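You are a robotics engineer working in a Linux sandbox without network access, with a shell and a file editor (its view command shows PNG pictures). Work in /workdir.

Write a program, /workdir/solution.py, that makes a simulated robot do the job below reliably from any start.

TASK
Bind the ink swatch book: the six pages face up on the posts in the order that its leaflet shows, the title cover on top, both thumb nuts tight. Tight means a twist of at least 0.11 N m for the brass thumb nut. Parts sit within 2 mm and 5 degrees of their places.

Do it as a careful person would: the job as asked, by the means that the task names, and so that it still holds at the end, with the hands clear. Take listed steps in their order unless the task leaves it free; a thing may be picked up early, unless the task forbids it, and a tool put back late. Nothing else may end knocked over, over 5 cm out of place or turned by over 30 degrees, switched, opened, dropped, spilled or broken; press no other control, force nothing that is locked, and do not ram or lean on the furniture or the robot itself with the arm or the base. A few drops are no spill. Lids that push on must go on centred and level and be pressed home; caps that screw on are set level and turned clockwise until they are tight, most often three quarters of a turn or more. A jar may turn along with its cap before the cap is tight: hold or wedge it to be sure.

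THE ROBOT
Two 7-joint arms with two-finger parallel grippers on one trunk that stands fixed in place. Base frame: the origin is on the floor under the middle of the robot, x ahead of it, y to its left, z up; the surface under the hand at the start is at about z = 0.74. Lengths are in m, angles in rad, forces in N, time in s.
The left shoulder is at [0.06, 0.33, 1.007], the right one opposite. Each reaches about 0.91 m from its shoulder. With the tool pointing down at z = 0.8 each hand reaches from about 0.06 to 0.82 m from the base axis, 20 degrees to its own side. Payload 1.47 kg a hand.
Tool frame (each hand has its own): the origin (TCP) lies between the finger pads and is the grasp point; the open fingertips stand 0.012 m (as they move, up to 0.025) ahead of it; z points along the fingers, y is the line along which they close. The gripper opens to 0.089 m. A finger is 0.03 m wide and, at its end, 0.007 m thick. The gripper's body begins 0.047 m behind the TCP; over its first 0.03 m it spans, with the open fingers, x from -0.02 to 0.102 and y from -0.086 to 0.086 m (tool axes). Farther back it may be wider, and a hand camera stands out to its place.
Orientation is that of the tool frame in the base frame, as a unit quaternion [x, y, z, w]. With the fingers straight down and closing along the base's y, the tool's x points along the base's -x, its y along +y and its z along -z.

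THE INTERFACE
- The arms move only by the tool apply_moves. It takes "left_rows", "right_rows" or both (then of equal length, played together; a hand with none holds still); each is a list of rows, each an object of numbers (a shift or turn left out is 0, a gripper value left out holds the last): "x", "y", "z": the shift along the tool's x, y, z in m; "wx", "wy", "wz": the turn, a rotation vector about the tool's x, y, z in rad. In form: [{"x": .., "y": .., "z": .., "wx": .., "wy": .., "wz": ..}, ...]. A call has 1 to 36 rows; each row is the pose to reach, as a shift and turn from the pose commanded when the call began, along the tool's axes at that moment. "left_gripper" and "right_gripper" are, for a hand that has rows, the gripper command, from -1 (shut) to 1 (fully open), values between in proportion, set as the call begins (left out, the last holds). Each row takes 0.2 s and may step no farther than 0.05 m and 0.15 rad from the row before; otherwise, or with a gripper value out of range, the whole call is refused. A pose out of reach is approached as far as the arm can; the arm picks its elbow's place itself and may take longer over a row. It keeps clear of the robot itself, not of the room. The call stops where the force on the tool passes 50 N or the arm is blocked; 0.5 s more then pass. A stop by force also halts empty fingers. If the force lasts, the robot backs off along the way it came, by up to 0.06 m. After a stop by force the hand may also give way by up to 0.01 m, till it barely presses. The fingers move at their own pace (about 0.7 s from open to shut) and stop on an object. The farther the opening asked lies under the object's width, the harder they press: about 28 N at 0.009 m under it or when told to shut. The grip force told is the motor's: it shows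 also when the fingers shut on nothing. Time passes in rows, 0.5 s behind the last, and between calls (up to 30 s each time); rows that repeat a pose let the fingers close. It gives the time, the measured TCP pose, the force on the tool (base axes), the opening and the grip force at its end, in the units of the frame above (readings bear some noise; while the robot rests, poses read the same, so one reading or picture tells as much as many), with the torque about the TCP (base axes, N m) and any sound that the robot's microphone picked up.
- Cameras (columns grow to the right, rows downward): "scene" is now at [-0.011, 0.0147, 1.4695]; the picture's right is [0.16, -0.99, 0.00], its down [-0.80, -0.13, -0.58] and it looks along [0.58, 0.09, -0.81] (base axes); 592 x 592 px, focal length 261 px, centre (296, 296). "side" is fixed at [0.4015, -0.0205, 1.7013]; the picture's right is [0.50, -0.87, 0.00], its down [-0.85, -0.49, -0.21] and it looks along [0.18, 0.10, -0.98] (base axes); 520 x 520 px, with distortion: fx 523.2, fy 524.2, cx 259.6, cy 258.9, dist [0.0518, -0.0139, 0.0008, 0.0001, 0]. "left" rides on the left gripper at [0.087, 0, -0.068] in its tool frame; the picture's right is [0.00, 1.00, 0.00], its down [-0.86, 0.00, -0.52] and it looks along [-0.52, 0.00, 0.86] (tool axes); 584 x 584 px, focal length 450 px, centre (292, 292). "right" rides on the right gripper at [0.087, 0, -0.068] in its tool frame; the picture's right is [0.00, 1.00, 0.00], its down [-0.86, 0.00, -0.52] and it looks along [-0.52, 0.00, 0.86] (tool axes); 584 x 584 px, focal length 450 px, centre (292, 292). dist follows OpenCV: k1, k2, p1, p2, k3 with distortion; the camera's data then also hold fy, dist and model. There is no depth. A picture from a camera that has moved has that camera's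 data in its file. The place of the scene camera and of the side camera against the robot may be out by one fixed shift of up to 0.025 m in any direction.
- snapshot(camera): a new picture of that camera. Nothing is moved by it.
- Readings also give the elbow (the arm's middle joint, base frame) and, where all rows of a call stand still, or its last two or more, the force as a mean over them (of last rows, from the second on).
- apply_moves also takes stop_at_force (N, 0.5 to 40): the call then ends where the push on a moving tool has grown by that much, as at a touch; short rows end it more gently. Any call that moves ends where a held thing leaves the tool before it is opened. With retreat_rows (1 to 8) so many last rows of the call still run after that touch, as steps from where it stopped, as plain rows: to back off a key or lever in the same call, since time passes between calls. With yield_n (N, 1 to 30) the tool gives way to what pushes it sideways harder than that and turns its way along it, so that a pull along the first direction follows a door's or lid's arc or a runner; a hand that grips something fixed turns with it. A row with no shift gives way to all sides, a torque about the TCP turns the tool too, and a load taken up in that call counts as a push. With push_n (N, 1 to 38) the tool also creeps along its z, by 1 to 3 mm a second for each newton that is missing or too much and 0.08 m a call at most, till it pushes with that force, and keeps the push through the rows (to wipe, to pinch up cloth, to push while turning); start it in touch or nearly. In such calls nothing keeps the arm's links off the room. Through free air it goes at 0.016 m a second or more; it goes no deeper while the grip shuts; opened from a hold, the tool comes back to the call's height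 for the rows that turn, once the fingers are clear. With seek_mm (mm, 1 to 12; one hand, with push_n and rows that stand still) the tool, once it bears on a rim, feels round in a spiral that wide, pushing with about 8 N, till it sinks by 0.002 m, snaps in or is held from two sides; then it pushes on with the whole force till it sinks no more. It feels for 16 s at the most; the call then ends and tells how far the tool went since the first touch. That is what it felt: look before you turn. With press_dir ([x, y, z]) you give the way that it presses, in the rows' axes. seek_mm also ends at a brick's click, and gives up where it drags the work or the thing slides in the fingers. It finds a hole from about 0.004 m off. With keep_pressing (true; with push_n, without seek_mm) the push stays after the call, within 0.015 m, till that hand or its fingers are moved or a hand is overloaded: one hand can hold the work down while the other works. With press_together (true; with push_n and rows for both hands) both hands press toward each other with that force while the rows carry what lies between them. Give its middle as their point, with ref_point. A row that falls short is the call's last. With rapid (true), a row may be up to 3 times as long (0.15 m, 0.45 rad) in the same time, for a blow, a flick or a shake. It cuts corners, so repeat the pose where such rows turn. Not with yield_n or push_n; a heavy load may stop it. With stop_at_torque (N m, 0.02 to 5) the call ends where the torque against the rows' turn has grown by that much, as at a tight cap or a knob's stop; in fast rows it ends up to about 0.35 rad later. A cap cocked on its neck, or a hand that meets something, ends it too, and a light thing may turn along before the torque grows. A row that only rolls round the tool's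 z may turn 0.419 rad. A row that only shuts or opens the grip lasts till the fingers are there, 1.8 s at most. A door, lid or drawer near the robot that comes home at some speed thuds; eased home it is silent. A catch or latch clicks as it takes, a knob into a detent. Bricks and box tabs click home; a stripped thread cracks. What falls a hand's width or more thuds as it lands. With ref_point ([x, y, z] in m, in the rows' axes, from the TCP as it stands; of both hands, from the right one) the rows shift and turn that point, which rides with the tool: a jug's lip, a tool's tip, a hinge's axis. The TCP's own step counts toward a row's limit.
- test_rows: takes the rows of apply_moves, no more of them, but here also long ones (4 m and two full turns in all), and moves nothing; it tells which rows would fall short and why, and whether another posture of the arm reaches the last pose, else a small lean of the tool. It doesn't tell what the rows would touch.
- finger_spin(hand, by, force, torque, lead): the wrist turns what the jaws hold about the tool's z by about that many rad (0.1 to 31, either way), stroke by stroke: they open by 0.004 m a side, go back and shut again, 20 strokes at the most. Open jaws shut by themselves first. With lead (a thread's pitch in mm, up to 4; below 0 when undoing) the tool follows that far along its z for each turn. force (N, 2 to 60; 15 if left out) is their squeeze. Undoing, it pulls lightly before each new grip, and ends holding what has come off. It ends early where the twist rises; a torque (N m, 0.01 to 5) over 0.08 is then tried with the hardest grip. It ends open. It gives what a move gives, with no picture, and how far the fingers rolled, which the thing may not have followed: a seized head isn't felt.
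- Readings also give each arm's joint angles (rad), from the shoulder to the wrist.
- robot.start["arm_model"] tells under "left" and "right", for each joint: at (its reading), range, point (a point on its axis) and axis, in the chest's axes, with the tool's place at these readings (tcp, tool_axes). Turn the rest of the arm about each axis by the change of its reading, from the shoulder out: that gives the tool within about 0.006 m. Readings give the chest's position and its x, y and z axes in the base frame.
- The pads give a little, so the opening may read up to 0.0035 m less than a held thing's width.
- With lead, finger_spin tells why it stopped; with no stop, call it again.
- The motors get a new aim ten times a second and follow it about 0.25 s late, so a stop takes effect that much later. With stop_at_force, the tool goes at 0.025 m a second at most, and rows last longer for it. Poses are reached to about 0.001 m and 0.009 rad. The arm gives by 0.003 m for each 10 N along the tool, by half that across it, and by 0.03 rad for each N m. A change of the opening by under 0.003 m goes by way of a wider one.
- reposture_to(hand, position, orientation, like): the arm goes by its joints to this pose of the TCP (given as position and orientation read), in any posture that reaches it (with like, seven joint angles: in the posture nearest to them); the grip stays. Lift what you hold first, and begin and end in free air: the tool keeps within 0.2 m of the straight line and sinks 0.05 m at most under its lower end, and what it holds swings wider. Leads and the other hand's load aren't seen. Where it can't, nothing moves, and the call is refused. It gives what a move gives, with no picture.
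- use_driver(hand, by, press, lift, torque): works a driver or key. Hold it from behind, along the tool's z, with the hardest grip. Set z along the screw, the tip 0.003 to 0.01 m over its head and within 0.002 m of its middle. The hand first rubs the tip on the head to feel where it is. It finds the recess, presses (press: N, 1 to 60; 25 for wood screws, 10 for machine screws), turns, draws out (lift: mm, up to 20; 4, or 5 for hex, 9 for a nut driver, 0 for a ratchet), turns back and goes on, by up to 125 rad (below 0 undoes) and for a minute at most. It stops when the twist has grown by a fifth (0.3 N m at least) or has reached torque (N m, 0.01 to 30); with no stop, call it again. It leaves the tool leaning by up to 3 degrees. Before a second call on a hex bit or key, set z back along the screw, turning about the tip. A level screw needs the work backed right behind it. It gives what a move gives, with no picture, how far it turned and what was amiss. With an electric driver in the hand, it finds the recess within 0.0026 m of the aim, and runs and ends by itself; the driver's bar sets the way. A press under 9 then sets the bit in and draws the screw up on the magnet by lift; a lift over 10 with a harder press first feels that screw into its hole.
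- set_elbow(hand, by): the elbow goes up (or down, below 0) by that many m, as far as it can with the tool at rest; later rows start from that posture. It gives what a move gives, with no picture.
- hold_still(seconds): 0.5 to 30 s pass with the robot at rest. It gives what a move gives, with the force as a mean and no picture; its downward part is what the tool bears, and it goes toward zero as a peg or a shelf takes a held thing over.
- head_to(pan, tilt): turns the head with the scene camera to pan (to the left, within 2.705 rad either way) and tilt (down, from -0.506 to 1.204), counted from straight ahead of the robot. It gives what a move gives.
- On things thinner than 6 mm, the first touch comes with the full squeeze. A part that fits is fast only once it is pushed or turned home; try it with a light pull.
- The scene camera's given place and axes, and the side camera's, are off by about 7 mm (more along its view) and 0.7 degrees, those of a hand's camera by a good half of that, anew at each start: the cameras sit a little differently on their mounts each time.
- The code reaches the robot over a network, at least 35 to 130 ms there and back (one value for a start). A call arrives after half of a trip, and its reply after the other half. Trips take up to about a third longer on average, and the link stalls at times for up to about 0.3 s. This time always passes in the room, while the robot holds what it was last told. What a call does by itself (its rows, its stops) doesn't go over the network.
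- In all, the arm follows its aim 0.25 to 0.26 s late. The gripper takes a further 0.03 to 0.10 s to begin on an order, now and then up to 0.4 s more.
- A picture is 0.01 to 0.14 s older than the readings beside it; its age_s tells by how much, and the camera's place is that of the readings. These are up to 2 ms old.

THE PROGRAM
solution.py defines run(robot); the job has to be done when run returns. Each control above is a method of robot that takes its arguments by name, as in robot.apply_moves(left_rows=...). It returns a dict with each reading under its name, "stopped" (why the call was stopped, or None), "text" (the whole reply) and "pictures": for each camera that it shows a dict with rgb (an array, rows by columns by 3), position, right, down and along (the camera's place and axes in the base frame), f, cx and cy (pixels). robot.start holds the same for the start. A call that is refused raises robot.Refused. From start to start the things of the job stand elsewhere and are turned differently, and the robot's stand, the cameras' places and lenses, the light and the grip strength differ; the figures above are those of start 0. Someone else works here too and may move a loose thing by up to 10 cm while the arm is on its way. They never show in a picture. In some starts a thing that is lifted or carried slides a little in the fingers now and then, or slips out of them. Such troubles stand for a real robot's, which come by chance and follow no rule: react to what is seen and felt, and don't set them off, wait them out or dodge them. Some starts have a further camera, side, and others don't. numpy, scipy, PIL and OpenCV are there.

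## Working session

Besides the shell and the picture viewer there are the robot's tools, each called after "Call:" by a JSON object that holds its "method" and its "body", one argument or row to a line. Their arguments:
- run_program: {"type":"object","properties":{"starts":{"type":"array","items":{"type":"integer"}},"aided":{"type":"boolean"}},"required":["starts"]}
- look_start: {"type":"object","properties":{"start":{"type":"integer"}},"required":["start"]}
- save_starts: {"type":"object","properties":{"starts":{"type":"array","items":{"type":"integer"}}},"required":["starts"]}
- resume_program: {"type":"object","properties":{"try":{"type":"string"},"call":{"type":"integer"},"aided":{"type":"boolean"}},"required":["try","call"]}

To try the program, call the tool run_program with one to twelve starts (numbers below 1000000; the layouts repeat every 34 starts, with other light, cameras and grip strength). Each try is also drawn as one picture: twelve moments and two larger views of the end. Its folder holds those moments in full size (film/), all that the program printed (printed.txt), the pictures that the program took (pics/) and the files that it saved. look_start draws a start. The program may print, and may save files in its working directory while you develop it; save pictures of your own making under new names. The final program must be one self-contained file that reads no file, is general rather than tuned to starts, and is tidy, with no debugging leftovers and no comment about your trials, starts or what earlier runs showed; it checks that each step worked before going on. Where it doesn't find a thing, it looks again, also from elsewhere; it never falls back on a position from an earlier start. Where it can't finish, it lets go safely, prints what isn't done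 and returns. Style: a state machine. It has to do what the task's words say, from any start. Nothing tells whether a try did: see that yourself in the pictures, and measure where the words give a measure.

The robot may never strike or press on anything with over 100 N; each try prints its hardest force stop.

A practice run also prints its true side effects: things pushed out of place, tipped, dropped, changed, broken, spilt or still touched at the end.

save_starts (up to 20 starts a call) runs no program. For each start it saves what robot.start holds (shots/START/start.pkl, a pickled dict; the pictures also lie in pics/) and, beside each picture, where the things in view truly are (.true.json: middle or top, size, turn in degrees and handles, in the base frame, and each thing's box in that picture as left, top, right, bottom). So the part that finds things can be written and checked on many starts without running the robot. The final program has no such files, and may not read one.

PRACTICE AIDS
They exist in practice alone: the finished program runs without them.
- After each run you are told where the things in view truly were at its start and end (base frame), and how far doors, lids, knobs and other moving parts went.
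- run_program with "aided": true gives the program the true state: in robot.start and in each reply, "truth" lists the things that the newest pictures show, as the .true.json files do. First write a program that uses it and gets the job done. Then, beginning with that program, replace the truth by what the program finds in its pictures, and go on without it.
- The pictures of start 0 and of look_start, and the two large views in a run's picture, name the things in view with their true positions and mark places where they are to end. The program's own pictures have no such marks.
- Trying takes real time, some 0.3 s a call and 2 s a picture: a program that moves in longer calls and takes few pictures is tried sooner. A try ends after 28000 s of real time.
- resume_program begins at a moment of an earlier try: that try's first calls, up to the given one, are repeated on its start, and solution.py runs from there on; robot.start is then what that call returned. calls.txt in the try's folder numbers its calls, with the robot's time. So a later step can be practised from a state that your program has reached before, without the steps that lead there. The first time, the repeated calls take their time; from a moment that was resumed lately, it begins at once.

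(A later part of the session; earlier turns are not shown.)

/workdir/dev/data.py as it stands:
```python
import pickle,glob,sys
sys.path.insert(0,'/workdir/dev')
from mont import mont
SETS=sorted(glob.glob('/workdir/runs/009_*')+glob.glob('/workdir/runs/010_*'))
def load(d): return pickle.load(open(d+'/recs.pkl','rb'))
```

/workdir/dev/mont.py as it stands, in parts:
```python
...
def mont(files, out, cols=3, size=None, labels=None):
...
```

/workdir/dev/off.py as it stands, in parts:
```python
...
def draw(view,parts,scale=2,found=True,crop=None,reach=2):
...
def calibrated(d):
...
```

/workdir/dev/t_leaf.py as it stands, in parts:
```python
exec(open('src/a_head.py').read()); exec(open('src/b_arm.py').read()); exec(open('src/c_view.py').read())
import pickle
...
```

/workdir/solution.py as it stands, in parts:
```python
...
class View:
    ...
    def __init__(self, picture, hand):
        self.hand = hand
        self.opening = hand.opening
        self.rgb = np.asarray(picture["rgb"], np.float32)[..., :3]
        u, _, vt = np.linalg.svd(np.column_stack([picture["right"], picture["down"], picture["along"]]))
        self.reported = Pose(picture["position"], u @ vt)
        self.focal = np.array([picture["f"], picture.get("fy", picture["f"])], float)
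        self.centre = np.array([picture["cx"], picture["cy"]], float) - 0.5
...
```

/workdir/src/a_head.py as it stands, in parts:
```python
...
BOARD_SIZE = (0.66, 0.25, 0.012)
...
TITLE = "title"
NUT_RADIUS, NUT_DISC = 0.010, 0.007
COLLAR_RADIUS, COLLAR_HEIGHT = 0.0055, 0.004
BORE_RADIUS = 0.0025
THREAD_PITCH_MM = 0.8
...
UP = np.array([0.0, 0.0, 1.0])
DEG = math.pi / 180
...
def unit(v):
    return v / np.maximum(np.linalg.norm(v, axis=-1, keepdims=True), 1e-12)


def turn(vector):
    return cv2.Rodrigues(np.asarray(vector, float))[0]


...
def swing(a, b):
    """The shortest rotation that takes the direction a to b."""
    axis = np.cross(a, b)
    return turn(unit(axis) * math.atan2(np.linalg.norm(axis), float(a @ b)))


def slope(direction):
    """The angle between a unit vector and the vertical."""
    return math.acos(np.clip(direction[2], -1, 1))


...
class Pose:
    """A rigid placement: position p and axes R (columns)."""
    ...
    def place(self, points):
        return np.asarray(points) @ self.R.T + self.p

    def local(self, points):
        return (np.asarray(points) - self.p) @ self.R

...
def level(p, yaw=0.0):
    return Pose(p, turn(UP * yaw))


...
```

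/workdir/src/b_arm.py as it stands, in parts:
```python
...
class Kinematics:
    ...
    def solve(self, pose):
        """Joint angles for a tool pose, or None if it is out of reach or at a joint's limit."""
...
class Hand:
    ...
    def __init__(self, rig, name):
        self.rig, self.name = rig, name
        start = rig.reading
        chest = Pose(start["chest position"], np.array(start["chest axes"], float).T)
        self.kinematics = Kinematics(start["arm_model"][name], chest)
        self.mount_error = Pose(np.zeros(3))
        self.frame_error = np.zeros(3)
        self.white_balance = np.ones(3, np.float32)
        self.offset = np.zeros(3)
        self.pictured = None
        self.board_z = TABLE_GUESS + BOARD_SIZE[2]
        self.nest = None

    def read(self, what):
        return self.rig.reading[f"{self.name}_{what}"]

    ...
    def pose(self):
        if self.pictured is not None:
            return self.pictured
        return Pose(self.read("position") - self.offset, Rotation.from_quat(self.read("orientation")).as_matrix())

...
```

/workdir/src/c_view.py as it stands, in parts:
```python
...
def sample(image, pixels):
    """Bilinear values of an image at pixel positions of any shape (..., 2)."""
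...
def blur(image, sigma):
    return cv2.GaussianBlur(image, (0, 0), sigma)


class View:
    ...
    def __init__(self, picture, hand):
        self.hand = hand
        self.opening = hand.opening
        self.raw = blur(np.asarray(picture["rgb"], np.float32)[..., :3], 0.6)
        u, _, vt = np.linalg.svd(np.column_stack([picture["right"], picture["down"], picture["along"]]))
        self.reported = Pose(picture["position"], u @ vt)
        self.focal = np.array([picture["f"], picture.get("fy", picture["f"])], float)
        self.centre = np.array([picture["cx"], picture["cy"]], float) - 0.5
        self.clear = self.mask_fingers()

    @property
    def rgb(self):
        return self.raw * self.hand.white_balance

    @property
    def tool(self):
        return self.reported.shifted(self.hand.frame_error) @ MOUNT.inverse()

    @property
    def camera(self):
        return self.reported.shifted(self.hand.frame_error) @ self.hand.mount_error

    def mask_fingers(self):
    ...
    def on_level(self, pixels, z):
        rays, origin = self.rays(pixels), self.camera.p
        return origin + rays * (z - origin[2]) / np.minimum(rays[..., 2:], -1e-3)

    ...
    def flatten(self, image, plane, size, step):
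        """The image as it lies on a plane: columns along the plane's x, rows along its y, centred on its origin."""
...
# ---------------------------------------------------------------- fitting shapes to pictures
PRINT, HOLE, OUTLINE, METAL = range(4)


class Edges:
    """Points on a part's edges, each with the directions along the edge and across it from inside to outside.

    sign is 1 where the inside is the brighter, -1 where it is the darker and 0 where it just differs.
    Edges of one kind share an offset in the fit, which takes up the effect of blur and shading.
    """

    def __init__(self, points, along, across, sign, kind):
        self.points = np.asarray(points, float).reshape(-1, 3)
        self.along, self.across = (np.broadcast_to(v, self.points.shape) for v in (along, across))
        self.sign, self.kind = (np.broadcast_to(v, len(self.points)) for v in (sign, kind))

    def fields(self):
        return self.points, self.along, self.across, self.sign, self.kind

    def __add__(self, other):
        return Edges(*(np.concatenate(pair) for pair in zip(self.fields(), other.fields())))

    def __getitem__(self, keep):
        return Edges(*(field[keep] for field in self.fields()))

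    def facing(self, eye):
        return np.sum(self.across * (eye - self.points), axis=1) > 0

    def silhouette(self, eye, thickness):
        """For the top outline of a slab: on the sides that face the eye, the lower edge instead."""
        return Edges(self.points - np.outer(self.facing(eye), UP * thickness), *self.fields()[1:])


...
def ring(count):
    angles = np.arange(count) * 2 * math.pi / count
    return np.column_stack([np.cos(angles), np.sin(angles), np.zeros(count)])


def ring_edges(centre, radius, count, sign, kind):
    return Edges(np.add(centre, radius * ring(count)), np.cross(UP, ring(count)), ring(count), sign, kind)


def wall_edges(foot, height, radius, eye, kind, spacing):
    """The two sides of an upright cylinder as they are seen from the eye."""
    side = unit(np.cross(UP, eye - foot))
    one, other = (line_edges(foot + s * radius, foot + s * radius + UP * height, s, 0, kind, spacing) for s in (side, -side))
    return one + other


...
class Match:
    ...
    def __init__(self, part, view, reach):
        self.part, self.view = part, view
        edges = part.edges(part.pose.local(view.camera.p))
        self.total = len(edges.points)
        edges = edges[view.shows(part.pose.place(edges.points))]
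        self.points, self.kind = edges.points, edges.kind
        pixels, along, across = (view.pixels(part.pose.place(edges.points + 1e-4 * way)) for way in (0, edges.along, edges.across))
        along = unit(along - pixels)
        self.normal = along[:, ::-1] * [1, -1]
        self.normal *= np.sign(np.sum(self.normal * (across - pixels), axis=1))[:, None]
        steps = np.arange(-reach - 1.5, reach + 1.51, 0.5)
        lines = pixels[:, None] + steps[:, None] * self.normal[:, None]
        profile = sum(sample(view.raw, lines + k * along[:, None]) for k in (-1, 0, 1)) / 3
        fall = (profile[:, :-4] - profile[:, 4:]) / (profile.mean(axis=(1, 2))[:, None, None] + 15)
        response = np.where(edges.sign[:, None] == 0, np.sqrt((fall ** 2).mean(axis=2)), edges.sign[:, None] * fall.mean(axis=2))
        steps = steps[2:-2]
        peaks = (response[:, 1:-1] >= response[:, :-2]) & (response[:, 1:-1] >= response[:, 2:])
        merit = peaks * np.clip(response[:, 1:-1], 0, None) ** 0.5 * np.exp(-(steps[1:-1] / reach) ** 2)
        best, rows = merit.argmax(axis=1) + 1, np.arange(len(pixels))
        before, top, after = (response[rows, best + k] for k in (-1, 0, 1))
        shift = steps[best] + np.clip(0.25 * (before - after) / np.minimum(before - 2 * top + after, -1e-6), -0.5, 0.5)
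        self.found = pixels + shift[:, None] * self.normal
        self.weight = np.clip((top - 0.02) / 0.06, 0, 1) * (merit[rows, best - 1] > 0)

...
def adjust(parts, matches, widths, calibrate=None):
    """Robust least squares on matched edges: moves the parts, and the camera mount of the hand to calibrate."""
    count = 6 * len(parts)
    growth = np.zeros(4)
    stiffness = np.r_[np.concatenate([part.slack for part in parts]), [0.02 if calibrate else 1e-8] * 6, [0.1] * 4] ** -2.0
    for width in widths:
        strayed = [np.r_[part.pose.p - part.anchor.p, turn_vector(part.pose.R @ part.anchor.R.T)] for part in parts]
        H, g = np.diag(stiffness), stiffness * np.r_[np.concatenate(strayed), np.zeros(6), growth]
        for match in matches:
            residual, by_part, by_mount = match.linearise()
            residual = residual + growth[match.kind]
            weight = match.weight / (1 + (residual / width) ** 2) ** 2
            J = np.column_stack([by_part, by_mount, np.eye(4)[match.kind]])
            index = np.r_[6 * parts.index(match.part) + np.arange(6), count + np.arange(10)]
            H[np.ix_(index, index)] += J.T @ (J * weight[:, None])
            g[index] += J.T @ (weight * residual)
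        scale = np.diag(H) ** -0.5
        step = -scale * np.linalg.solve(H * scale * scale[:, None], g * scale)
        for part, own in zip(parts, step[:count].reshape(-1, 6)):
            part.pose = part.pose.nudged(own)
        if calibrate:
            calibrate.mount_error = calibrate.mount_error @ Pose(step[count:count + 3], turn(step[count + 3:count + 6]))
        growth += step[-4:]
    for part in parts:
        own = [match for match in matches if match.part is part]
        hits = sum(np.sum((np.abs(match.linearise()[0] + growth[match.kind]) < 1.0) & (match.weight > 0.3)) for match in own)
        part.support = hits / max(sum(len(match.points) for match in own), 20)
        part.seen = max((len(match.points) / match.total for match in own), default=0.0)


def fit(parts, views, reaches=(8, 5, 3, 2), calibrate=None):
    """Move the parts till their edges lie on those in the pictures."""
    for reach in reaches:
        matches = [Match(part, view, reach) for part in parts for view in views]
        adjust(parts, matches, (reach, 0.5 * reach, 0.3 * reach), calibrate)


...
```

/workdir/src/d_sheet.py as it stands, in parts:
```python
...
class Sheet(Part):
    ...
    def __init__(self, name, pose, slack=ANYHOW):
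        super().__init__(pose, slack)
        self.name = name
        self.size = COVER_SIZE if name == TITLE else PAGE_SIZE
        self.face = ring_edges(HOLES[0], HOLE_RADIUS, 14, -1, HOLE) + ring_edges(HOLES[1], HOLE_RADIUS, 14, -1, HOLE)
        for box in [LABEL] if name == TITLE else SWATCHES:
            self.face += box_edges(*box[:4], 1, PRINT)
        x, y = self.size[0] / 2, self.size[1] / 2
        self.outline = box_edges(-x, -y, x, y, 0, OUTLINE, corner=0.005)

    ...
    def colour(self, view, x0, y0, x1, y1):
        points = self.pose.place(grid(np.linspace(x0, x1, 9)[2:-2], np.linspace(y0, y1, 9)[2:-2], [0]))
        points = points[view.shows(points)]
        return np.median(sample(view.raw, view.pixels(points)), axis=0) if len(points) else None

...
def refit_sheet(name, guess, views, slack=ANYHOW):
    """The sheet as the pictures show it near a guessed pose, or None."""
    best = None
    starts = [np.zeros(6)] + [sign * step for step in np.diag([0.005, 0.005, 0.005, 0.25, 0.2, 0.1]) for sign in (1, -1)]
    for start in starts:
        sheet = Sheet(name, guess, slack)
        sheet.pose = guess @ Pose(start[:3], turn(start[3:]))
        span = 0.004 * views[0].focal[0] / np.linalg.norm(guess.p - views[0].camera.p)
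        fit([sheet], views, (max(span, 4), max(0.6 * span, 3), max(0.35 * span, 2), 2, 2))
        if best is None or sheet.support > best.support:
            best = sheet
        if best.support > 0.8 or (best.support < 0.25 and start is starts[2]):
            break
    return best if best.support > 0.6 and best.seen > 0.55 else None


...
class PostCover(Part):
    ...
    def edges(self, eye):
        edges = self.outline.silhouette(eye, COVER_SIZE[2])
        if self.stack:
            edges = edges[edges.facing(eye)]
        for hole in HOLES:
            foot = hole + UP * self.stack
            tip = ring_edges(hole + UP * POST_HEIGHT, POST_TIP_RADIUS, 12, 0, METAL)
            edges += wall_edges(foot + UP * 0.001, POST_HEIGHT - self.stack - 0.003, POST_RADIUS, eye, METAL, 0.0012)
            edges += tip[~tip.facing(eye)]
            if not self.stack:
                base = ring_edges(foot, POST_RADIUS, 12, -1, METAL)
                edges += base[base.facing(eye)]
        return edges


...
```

View /workdir/dev/m1.png

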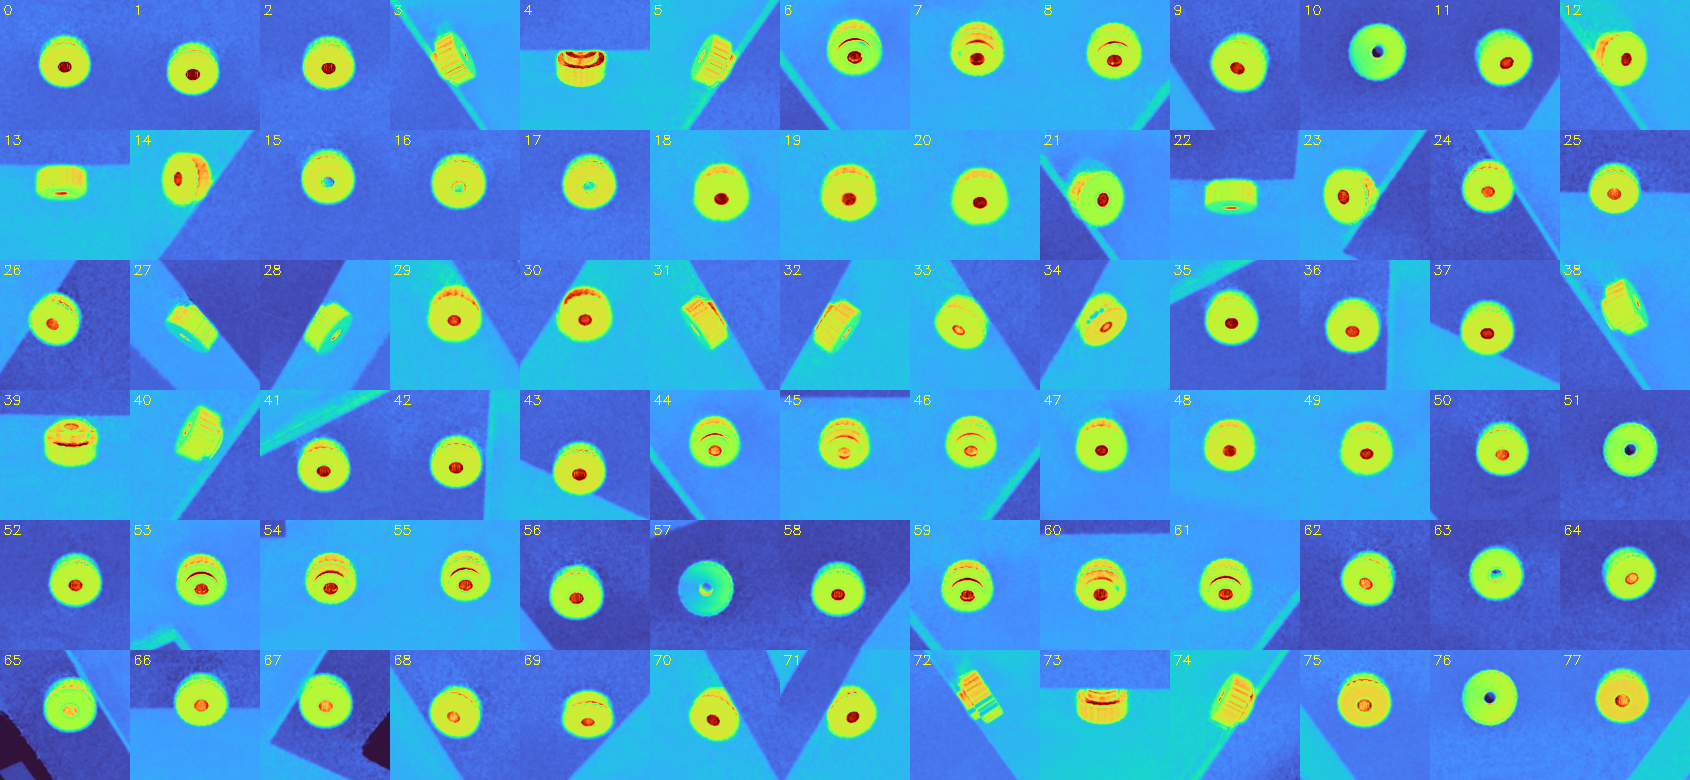

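View /workdir/dev/m2.png

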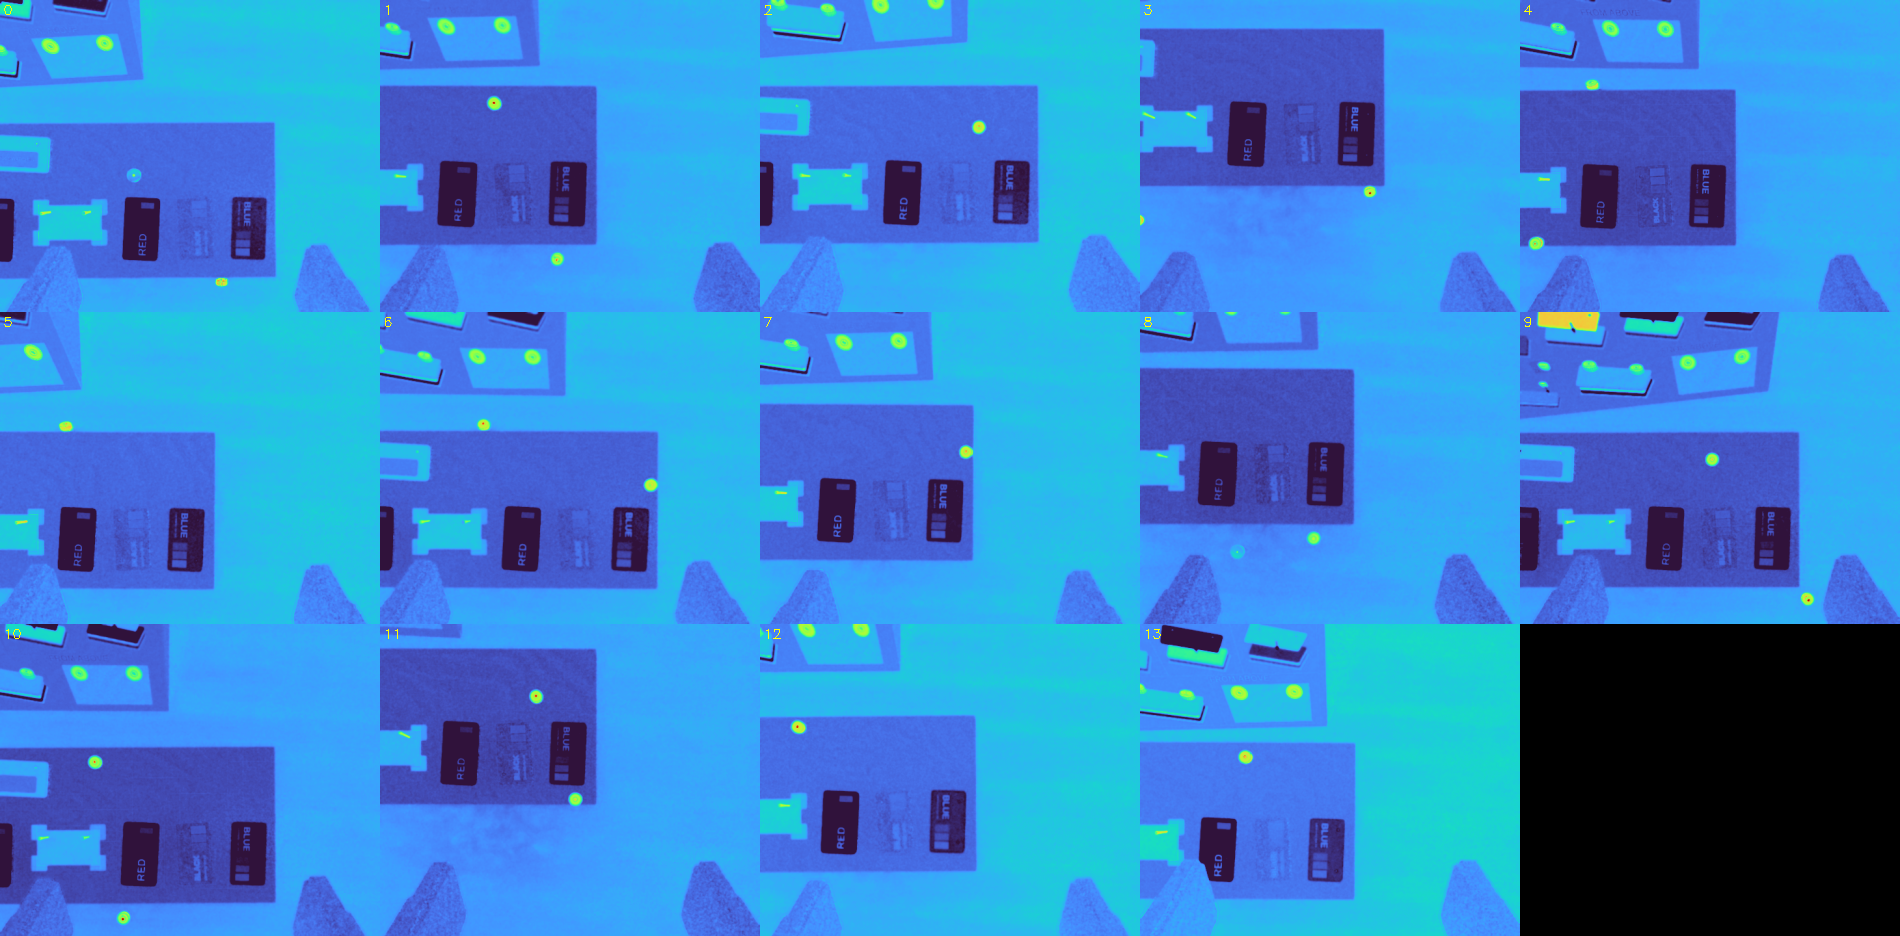

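```bash
cd /workdir; python3 - <<'E'
s=open('src/c_view.py').read()
s=s.replace('''        self.raw = blur(np.asarray(picture["rgb"], np.float32)[..., :3], 0.6)
''','''        self.rgb = blur(np.asarray(picture["rgb"], np.float32)[..., :3], 0.6)
        red, green, blue = np.moveaxis(np.log(self.rgb + 8), 2, 0)
        glare = np.clip((self.rgb[..., 0] - 240) / 12, 0, 1) * np.clip((green - blue) / 0.12, 0, 1)
        self.brass = np.maximum(1.6 * green - 0.6 * red - blue, 0.6 * glare)
''')
s=s.replace('''    @property
    def rgb(self):
        return self.raw * self.hand.white_balance

''','')
s=s.replace('self.raw','self.rgb').replace('view.raw','view.rgb')
s=s.replace('''        profile = sum(sample(view.rgb, lines + k * along[:, None]) for k in (-1, 0, 1)) / 3
        fall = (profile[:, :-4] - profile[:, 4:]) / (profile.mean(axis=(1, 2))[:, None, None] + 15)
        response = np.where(edges.sign[:, None] == 0, np.sqrt((fall ** 2).mean(axis=2)), edges.sign[:, None] * fall.mean(axis=2))
''','''        colour, brass = (sum(sample(image, lines + k * along[:, None]) for k in (-1, 0, 1)) / 3 for image in (view.rgb, view.brass))
        fall = (colour[:, :-4] - colour[:, 4:]) / (colour.mean(axis=(1, 2))[:, None, None] + 15)
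        brass_fall = 0.6 * (brass[:, :-4] - brass[:, 4:])
        inside = edges.inside[:, None]
        response = np.select([inside == BRIGHTER, inside == DARKER, inside == BRASS], [fall.mean(axis=2), -fall.mean(axis=2), brass_fall],
                             np.sqrt((fall ** 2).mean(axis=2) + 0.3 * brass_fall ** 2))
''')
s=s.replace('''PRINT, HOLE, OUTLINE, METAL = range(4)
''','''BRIGHTER, DARKER, BRASS, DIFFERENT = range(4)
PRINT, HOLE, OUTLINE, METAL = range(4)
''')
s=s.replace('''    sign is 1 where the inside is the brighter, -1 where it is the darker and 0 where it just differs.
    Edges of one kind share an offset in the fit, which takes up the effect of blur and shading.
''','''    inside tells how the inside looks against the outside. Edges of one kind share an offset in the fit,
    which takes up the effect of blur and shading.
''')
s=s.replace('np.sign(','NPSIGN(').replace('sign, kind','inside, kind').replace('self.sign','self.inside').replace('NPSIGN(','np.sign(')
s=s.replace('UP * height, s, 0, kind, spacing)','UP * height, s, inside, kind, spacing)').replace('def wall_edges(foot, height, radius, eye, kind, spacing)','def wall_edges(foot, height, radius, eye, inside, kind, spacing=0.0012)')
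open('src/c_view.py','w').write(s)
s=open('src/d_sheet.py').read()
s=s.replace('view.raw','view.rgb').replace('14, -1, HOLE','14, DARKER, HOLE').replace('4], 1, PRINT','4], BRIGHTER, PRINT').replace('0, OUTLINE','DIFFERENT, OUTLINE').replace('12, 0, METAL','12, DIFFERENT, METAL').replace('eye, METAL, 0.0012','eye, DIFFERENT, METAL').replace('12, -1, METAL','12, DARKER, METAL')
s=s.replace("for start in starts:","for tried, start in enumerate(starts):").replace("start is starts[2]","tried == 2")
s+='''

def leaflet_foot(view, board):
    """How far from the board's middle, toward its far side, paper first shows on the table; None if it does not."""
    near, step, size = BOARD_SIZE[1] / 2 + 0.015, 0.002, (330, 100)
    strip = board @ Pose([0, near + size[1] * step / 2, -BOARD_SIZE[2]])
    clear, brass = view.flatten(view.clear, strip, size, step) > 0, view.flatten(view.brass, strip, size, step)
    if clear[:5].sum() < 200:
        return None
    paper = (clear & (brass < np.median(brass[:5][clear[:5]]) - 0.12)).astype(np.uint8)
    rows = np.flatnonzero(cv2.erode(paper, np.ones((3, 15), np.uint8)).any(axis=1))
    return near + (rows[0] - 2) * step if len(rows) else None
'''
open('src/d_sheet.py','w').write(s)
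s=open('src/b_arm.py').read()
s=s.replace("        self.white_balance = np.ones(3, np.float32)\n","")
open('src/b_arm.py','w').write(s)
s=open('dev/off.py').read().replace('view.raw','view.rgb')
open('dev/off.py','w').write(s)
E
cat > src/e_nut.py <<'E'


# ---------------------------------------------------------------- the nuts
NUT_SOLIDS = ((NUT_RADIUS, -NUT_DISC / 2, NUT_DISC / 2),                  # radius, from z, to z
              (COLLAR_RADIUS, -NUT_DISC / 2 - COLLAR_HEIGHT, -NUT_DISC / 2))
NUT_FOOT = NUT_DISC / 2 + COLLAR_HEIGHT    # from the middle of the disc down to the collar's end


def sight_passes(eye, points, solid):
    """For lines of sight through points: whether each meets an upright cylinder, and whether before its point."""
    radius, low, high = solid
    run = points - eye
    rise = np.where(np.abs(run[:, 2]) < 1e-9, 1e-9, run[:, 2])
    enters, leaves = np.sort([(low - eye[2]) / rise, (high - eye[2]) / rise], axis=0)
    nearest = np.clip(-(run[:, :2] @ eye[:2]) / np.maximum(np.sum(run[:, :2] ** 2, axis=1), 1e-12), enters, leaves)
    return np.linalg.norm(eye[:2] + nearest[:, None] * run[:, :2], axis=1) < radius, nearest < 1


class Nut(Part):
    """A thumb nut. Its origin is the middle of the knurled disc, and z points away from the collar."""

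    def __init__(self, pose, slack=(0.01, 0.01, 0.01, 0.5, 0.5, 0.5)):
        super().__init__(pose, slack)

    @property
    def axis(self):
        return self.pose.R[:, 2]

    def edges(self, eye):
        end = NUT_DISC / 2 if eye[2] > 0 else -NUT_FOOT
        edges = ring_edges(UP * end, BORE_RADIUS, 16, DARKER, HOLE)[:16 * (abs(eye[2] - end) > 0.25 * np.linalg.norm(eye))]
        for solid, other in (NUT_SOLIDS, NUT_SOLIDS[::-1]):
            radius, low, high = solid
            own = wall_edges(UP * (low + 0.0007), high - low - 0.0014, radius, eye, BRASS, METAL)
            for z, face_shows in ((low, eye[2] < low), (high, eye[2] > high)):
                rim = ring_edges(UP * z, radius, round(4000 * radius), BRASS, METAL)
                wall_shows = rim.facing(eye)
                rim.inside = np.where(wall_shows & face_shows, DIFFERENT, BRASS)
                own += rim[wall_shows | face_shows]
            meets, before = sight_passes(eye, own.points, other)
            own.inside = np.where(meets, DIFFERENT, own.inside)
            if solid is NUT_SOLIDS[1]:
                before = np.full(len(meets), eye[2] > high)
            edges += own[~(meets & before)]
        return edges


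def brass_spots(view, z):
    """Places at about the height z where a picture shows a brass thing of a nut's size, most likely first."""
    step, size = 0.001, (720, 720)
    plane = level(view.on_level(view.centre, z))
    brass, clear = view.flatten(view.brass, plane, size, step), view.flatten(view.clear, plane, size, step)
    core = cv2.erode(cv2.medianBlur(brass, 5), np.ones((3, 3), np.uint8))
    spots = []
    smooth = blur(core, 3.5)
    for row, column in np.argwhere((smooth >= cv2.dilate(smooth, np.ones((21, 21), np.uint8))) & (smooth > 0.25) & (clear > 0)):
        around = sample(brass, np.array([column, row]) + 16 * ring(24)[:, :2])
        contrast = smooth[row, column] - np.percentile(around, 85)
        if contrast > 0.14:
            spots.append((contrast, plane.place([(column - 359.5) * step, (row - 359.5) * step, 0])))
    return [place for _, place in sorted(spots, key=lambda spot: -spot[0])]


def meeting_point(views, places):
    """The point nearest to each view's line of sight through its own place."""
    across = [np.eye(3) - np.outer(ray, ray) for ray in (unit(place - view.camera.p) for view, place in zip(views, places))]
    return np.linalg.solve(sum(across) + 0.01 * np.eye(3), sum(A @ place for A, place in zip(across, places)) + 0.01 * np.mean(places, axis=0))


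def best_nut(poses, views, slack):
    """The best fit of a nut from several first guesses."""
    nuts = [Nut(pose, slack) for pose in poses]
    span = 0.003 * views[0].focal[0] / np.linalg.norm(poses[0].p - views[0].camera.p)
    for nut in nuts:
        fit([nut], views, (span, 0.6 * span, max(0.4 * span, 2)))
    nuts = sorted(nuts, key=lambda nut: -nut.support)[:5]
    for nut in nuts:
        fit([nut], views, (3, 2, 2))
    return max(nuts, key=lambda nut: nut.support)


def measure_nut(views, near):
    """The nut that several pictures show near a place, lying in any way, or None."""
    sightings = []
    for view in views:
        spots = [spot for spot in brass_spots(view, near[2]) if np.linalg.norm(spot - near) < 0.025]
        if spots:
            sightings.append((view, spots[0]))
    if len(sightings) < 2:
        return None
    middle = meeting_point(*zip(*sightings))
    axes = [UP, -UP] + [turn(UP * around * DEG) @ turn([0, tilt * DEG, 0]) @ UP
                        for tilt, count in ((35, 8), (80, 12), (130, 6)) for around in np.arange(count) * 360 / count]
    poses = [Pose(middle, swing(UP, axis) if axis[2] > -0.99 else np.diag([1.0, -1.0, -1.0])) for axis in axes]
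    nut = best_nut(poses, [view for view, _ in sightings], (0.01, 0.01, 0.01, 0.5, 0.5, 0.5))
    return nut if nut.support > 0.55 else None
E
cd dev; cat > t_nut.py <<'E'
from off import *
ims=[]
for d in SETS:
    recs,H,th,C=calibrated(d)
    board=level([C[0]+0.035,C[1],0.752],-math.pi/2)
    nuts=[t for t in th if 'nut' in t['name']]
    for r in recs:
        if r['tag']=='over':
            v=r['view']; foot=leaflet_foot(v,board); sp=[p for p in brass_spots(v,0.755) if board.local(p)[1]<(foot or 0.3)]
            print(d[-2:],r['hand'][0],'foot',foot and round(foot-0.125,3),[round(min(np.linalg.norm(p[:2]-t['centre'][:2]) for t in nuts)*1e3) for p in sp])
    for t in nuts:
        views=[r['view'] for r in recs if r['tag']=='nut '+str(t['centre'])]
        t0=time.time(); n=measure_nut(views,np.array(t['centre'])+[0.003,-0.002,0.002])
        if n is None: print('   NONE',t['centre']); continue
        print('    ',t['centre'],t['tilt'],t['yaw'],'->',(n.pose.p-n.axis*0.002-t['centre'])*1e3,'z %.1f'%(n.pose.p[2]*1e3),'tilt %.1f az %.0f sup %.2f  %.1fs'%(slope(n.axis)/DEG,math.atan2(n.axis[1],n.axis[0])/DEG,n.support,time.time()-t0))
        ims+= [draw(v,[n],3,crop=200) for v in views]
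mont(ims[:40],'m1.png',10); mont(ims[40:],'m2.png',10)
E
python3 t_nut.py
```

```text
12 l foot 0.053 []
12 r foot 0.065 [0]
     [0.625, -0.134, 0.757] 0 86.0 -> [ 0.09 -0.11 -0.12] z 758.9 tilt 2.1 az 138 sup 0.83  0.7s
   NONE [0.453, -0.273, 0.75]
18 l foot 0.027 []
18 r foot None [3, 2, 199]
     [0.486, -0.199, 0.745] 180 -102.0 -> [-0.7   0.23 -2.69] z 744.3 tilt 4.6 az 24 sup 0.59  0.7s
     [0.73, -0.102, 0.757] 0 33.0 -> [-0.35  0.21  0.34] z 759.3 tilt 3.2 az -29 sup 0.62  0.7s
37 l foot 0.043 []
37 r foot 0.051 [1]
     [0.501, 0.009, 0.748] 40 -67.0 -> [ 0.67 -0.21 -0.19] z 749.4 tilt 38.8 az 176 sup 0.67  0.7s
     [0.692, -0.265, 0.757] 0 79.0 -> [ 0.08 -0.23 -0.17] z 758.8 tilt 1.3 az 135 sup 0.81  0.7s
41 l foot None [1]
41 r foot None [2]
     [0.555, 0.084, 0.745] 0 69.0 -> [ 0.48 -0.63  0.22] z 747.2 tilt 2.3 az 110 sup 0.75  0.7s
     [0.602, -0.287, 0.748] 40 -101.0 -> [-0.02 -0.58 -0.25] z 749.3 tilt 40.4 az 179 sup 0.67  0.8s
44 l foot None [2, 3, 177, 124, 90]
44 r foot None [2, 4, 102]
     [0.768, -0.03, 0.748] 40 100.0 -> [ 1.67 -1.3  -2.49] z 747.1 tilt 38.8 az 2 sup 0.57  0.5s
     [0.516, 0.056, 0.757] 0 -166.0 -> [-0.22 -0.14  0.08] z 759.1 tilt 2.9 az 28 sup 0.74  0.7s
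48 l foot 0.051 [1, 4]
48 r foot 0.067 [4]
     [0.722, 0.199, 0.745] 0 -15.0 -> [-0.3  -0.24  0.76] z 747.8 tilt 4.9 az 27 sup 0.80  0.5s
   NONE [0.718, -0.022, 0.749]
49 l foot 0.063 [5]
49 r foot 0.061 [1, 3]
     [0.72, -0.082, 0.747] 22 38.0 -> [-0.2   0.1  -0.46] z 748.4 tilt 22.8 az -4 sup 0.64  0.5s
     [0.625, -0.347, 0.757] 0 103.0 -> [ 0.25 -0.13 -0.62] z 758.4 tilt 2.8 az 128 sup 0.73  0.7s
55 l foot 0.029 [2]
55 r foot 0.035 [1]
     [0.683, -0.248, 0.757] 0 -120.0 -> [ 0.22 -0.31  0.03] z 759.0 tilt 3.7 az 105 sup 0.75  0.8s
   NONE [0.499, 0.111, 0.75]
57 l foot 0.027 [5]
57 r foot None [1]
     [0.537, -0.196, 0.745] 180 147.0 -> [-0.61 -0.12 -2.8 ] z 744.2 tilt 3.5 az 24 sup 0.63  0.8s
     [0.515, -0.073, 0.745] 0 -74.0 -> [-0.31 -0.07  0.26] z 747.3 tilt 3.1 az 41 sup 0.75  0.8s
60 l foot 0.027 []
60 r foot 0.029 [0, 5]
     [0.665, -0.22, 0.757] 0 -95.0 -> [ 0.02 -0.5   0.17] z 759.2 tilt 2.5 az 64 sup 0.83  0.7s
     [0.438, -0.376, 0.745] 180 -84.0 -> [ 0.46  0.02 -3.25] z 743.7 tilt 1.9 az 55 sup 0.80  0.8s
62 l foot None [3, 256, 201, 156]
62 r foot None [2, 3, 181]
     [0.685, -0.075, 0.757] 0 -109.0 -> [0.1  0.19 0.5 ] z 759.5 tilt 2.0 az 92 sup 0.80  0.8s
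     [0.435, -0.115, 0.745] 180 144.0 -> [-0.5  -0.52 -3.19] z 743.8 tilt 1.7 az 60 sup 0.61  0.7s
63 l foot None []
63 r foot None [2, 1]
     [0.78, -0.165, 0.757] 0 -40.0 -> [ 0.16  0.33 -0.07] z 758.9 tilt 2.6 az -58 sup 0.72  0.7s
     [0.618, -0.227, 0.757] 0 -90.0 -> [-0.12 -0.32  0.26] z 759.3 tilt 5.0 az 28 sup 0.77  0.7s
64 l foot 0.077 [3, 2]
64 r foot 0.085 [3]
     [0.741, 0.02, 0.757] 0 168.0 -> [ 0.1  -0.13  0.06] z 759.1 tilt 1.2 az -65 sup 0.82  0.5s
     [0.772, 0.139, 0.745] 0 -35.0 -> [-0.52 -0.33  0.19] z 747.2 tilt 4.8 az 8 sup 0.73  0.5s
65 l foot 0.017 []
65 r foot 0.021 [2]
   NONE [0.454, -0.018, 0.75]
     [0.685, -0.088, 0.757] 0 -144.0 -> [ 0.19 -0.29 -0.09] z 758.9 tilt 4.9 az 149 sup 0.79  0.7s
```

View /workdir/dev/m1.png

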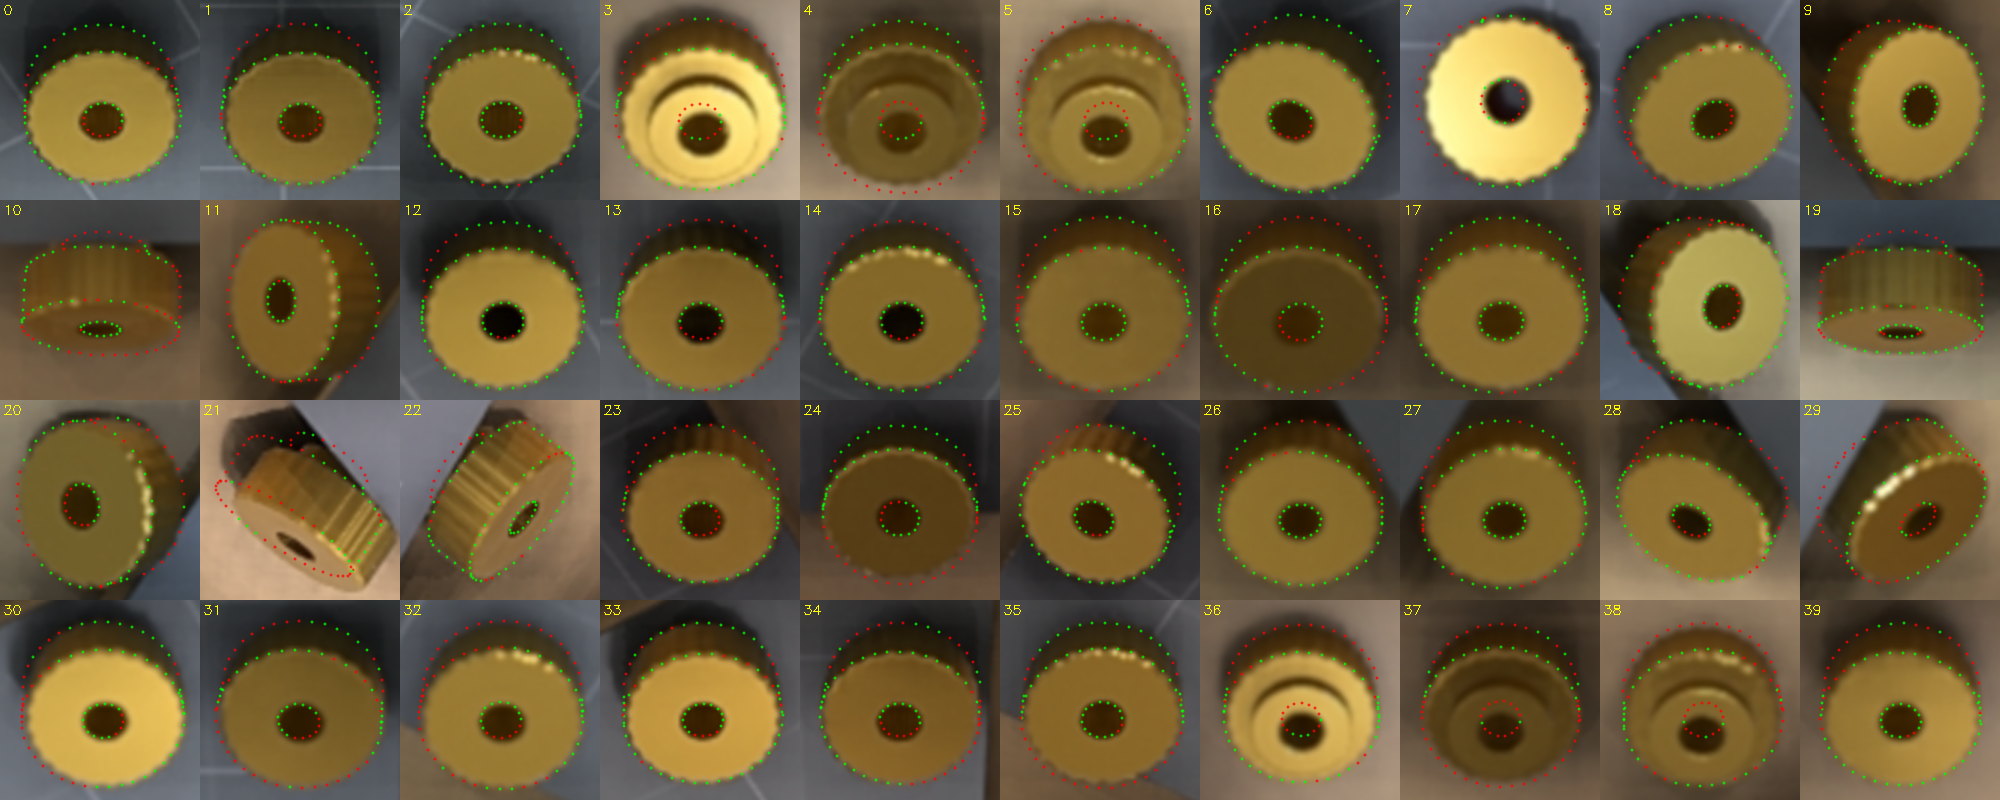

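```bash
cd /workdir/dev; python3 - <<'E'
from off import *
ims=[]
for d,idx,ax in (('009_start12',(18,19,20),[-1,0,0]),('010_start55',(9,10,11),[-1,0,0]),('010_start60',(18,19,20),[0,0,-1]),('010_start65',(15,16,17),[-1,0,0])):
    recs,H,th,C=calibrated('/workdir/runs/'+d)
    for i in idx:
        r=recs[i]; c=np.array(eval(r['tag'][4:])); v=r['view']
        pl=Pose(c,v.camera.R)
        im=v.flatten(r['pic']['rgb'].astype(np.float32),pl,(330,330),0.0001)
        im=np.clip(im*(200/np.percentile(im,98)),0,255).astype(np.uint8)[...,::-1].copy()
        for k in range(15,330,50): cv2.line(im,(k,320),(k,330),(255,255,255)); cv2.line(im,(0,k),(10,k),(255,255,255))
        ims.append(im)
mont(ims,'m1.png',6)
E
```

```text
(no output)
```

View /workdir/dev/m1.png

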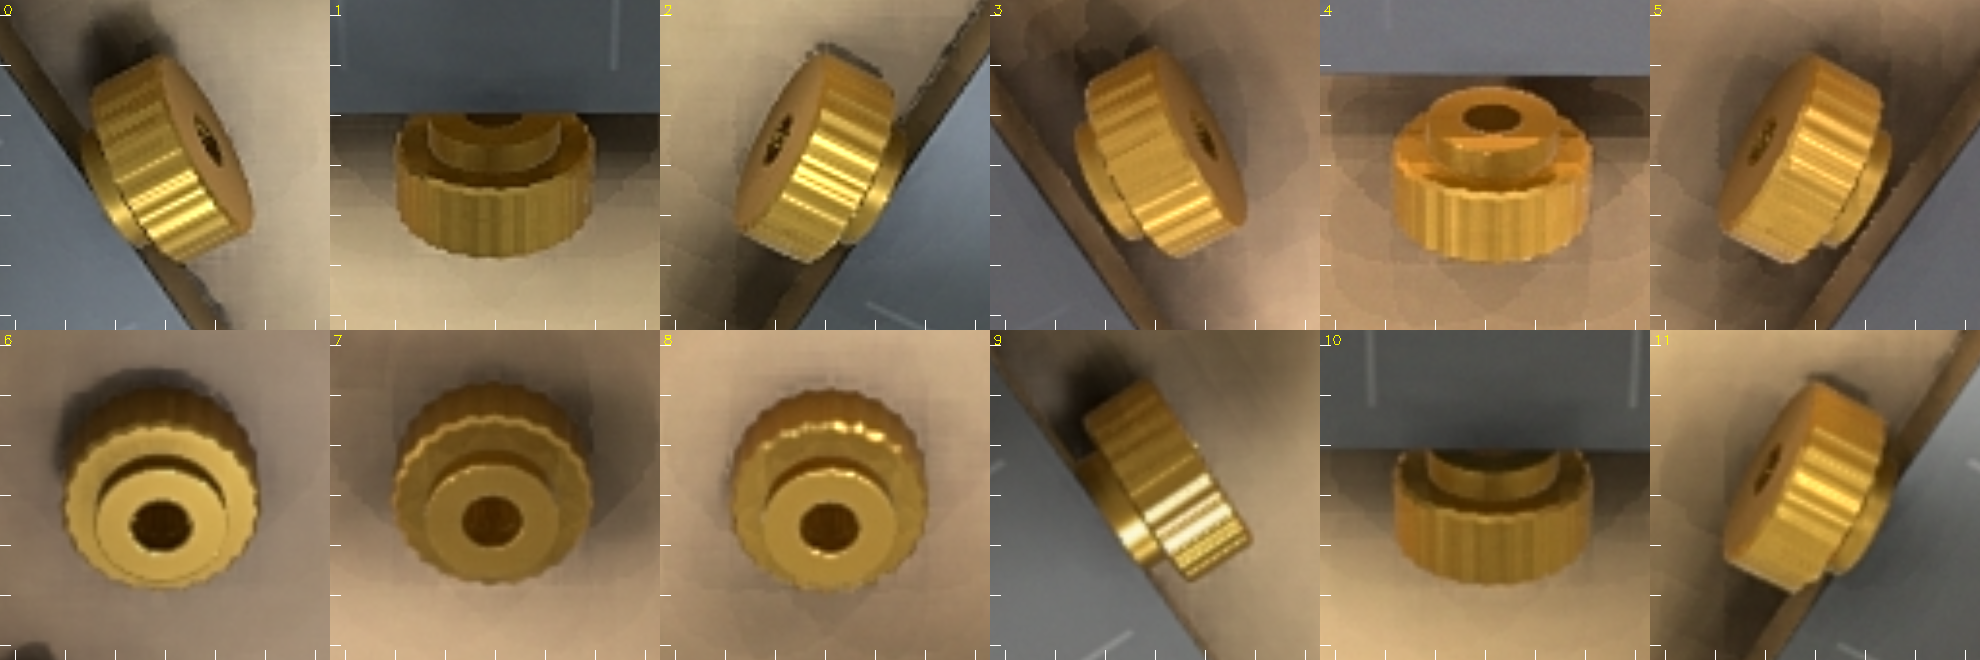

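```bash
cd /workdir; python3 - <<'E'
s=open('src/a_head.py').read()
s=s.replace("NUT_RADIUS, NUT_DISC = 0.010, 0.007","NUT_RADIUS, NUT_DISC = 0.0097, 0.0078").replace("0.0055, 0.004","0.0065, 0.0031").replace("BORE_RADIUS = 0.0025","BORE_RADIUS = 0.0028")
open('src/a_head.py','w').write(s)
s=open('src/c_view.py').read()
s=s.replace("growth[match.kind]) < 1.0)","growth[match.kind]) < FIT_TOLERANCE[match.kind])").replace("PRINT, HOLE, OUTLINE, METAL = range(4)\n","PRINT, HOLE, OUTLINE, METAL = range(4)\nFIT_TOLERANCE = np.array([1.0, 1.0, 1.0, 1.3])      # pixels, for each kind of edge\n")
open('src/c_view.py','w').write(s)
E
cd dev; cat > t_dim.py <<'E'
import off
from off import *
cases=[]
for d in SETS:
    recs,H,th,C=calibrated(d)
    for t in th:
        if 'nut' in t['name']:
            views=[r['view'] for r in recs if r['tag']=='nut '+str(t['centre'])]
            a=t['tilt']*DEG; s=-1 if t['centre'][0]<C[0] else 1
            R=turn([0,s*a,0]); cases.append((views,Pose(np.array(t['centre'])+R[:,2]*0.0015,R),t['tilt']))
def total(show=False):
    off.NUT_SOLIDS=((off.NUT_RADIUS,-off.NUT_DISC/2,off.NUT_DISC/2),(off.COLLAR_RADIUS,-off.NUT_DISC/2-off.COLLAR_HEIGHT,-off.NUT_DISC/2)); off.NUT_FOOT=off.NUT_DISC/2+off.COLLAR_HEIGHT
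    out=[]
    for v,p,t in cases:
        n=Nut(p); fit([n],v,(5,3,2,2)); out.append((n.support,abs(slope(n.axis)/DEG-t)))
    if show: print(np.array(out).T)
    return np.mean(out,0)
for it in range(2):
  for name in ('NUT_RADIUS','NUT_DISC','COLLAR_RADIUS','COLLAR_HEIGHT','BORE_RADIUS'):
    v0=getattr(off,name); res=[]
    for dv in (-4e-4,-2e-4,0,2e-4,4e-4):
        setattr(off,name,v0+dv); res.append((*total(),v0+dv))
    setattr(off,name,max(res)[2]); print(name,np.array(res)[:,0]*100,np.array(res)[:,1],round(max(res)[2],5))
total(True)
E
python3 t_dim.py
```

```text
NUT_RADIUS [80.8  84.03 82.83 79.   73.45] [2.07 2.04 2.08 2.22 2.93] 0.0095
NUT_DISC [85.71 84.83 84.03 83.21 81.73] [2.04 2.04 2.04 1.99 2.12] 0.0074
COLLAR_RADIUS [85.44 85.94 85.71 84.98 84.35] [2.08 2.05 2.04 2.02 2.03] 0.0063
COLLAR_HEIGHT [86.21 86.05 85.94 85.6  85.09] [2.05 2.07 2.05 2.04 2.02] 0.0027
BORE_RADIUS [81.5  85.8  86.21 84.05 79.52] [1.92 1.86 2.05 2.25 2.2 ] 0.0028
NUT_RADIUS [72.11 82.15 86.21 85.57 82.75] [2.12 2.35 2.05 2.03 2.24] 0.0095
NUT_DISC [86.09 86.14 86.21 85.6  85.05] [1.94 2.03 2.05 2.03 2.01] 0.0074
COLLAR_RADIUS [84.62 85.62 86.21 86.05 85.46] [2.24 2.13 2.05 1.99 1.97] 0.0063
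COLLAR_HEIGHT [85.36 85.85 86.21 86.05 85.94] [1.99 2.02 2.05 2.07 2.05] 0.0027
BORE_RADIUS [81.5  85.8  86.21 84.05 79.52] [1.92 1.86 2.05 2.25 2.2 ] 0.0028
[[0.94 0.87 0.9  0.8  0.82 0.89 0.82 0.84 0.9  0.87 0.82 0.86 0.75 0.85 0.91 0.89 0.92 0.89 0.9  0.93 0.89 0.9  0.84 0.9  0.88 0.81 0.7  0.87]
 [0.8  1.96 2.38 3.58 0.09 1.43 0.37 0.07 2.02 3.95 1.01 1.04 1.64 3.19 1.08 0.78 1.47 3.5  4.94 0.97 4.24 1.32 2.65 2.13 3.15 3.08 1.4  3.  ]]
```

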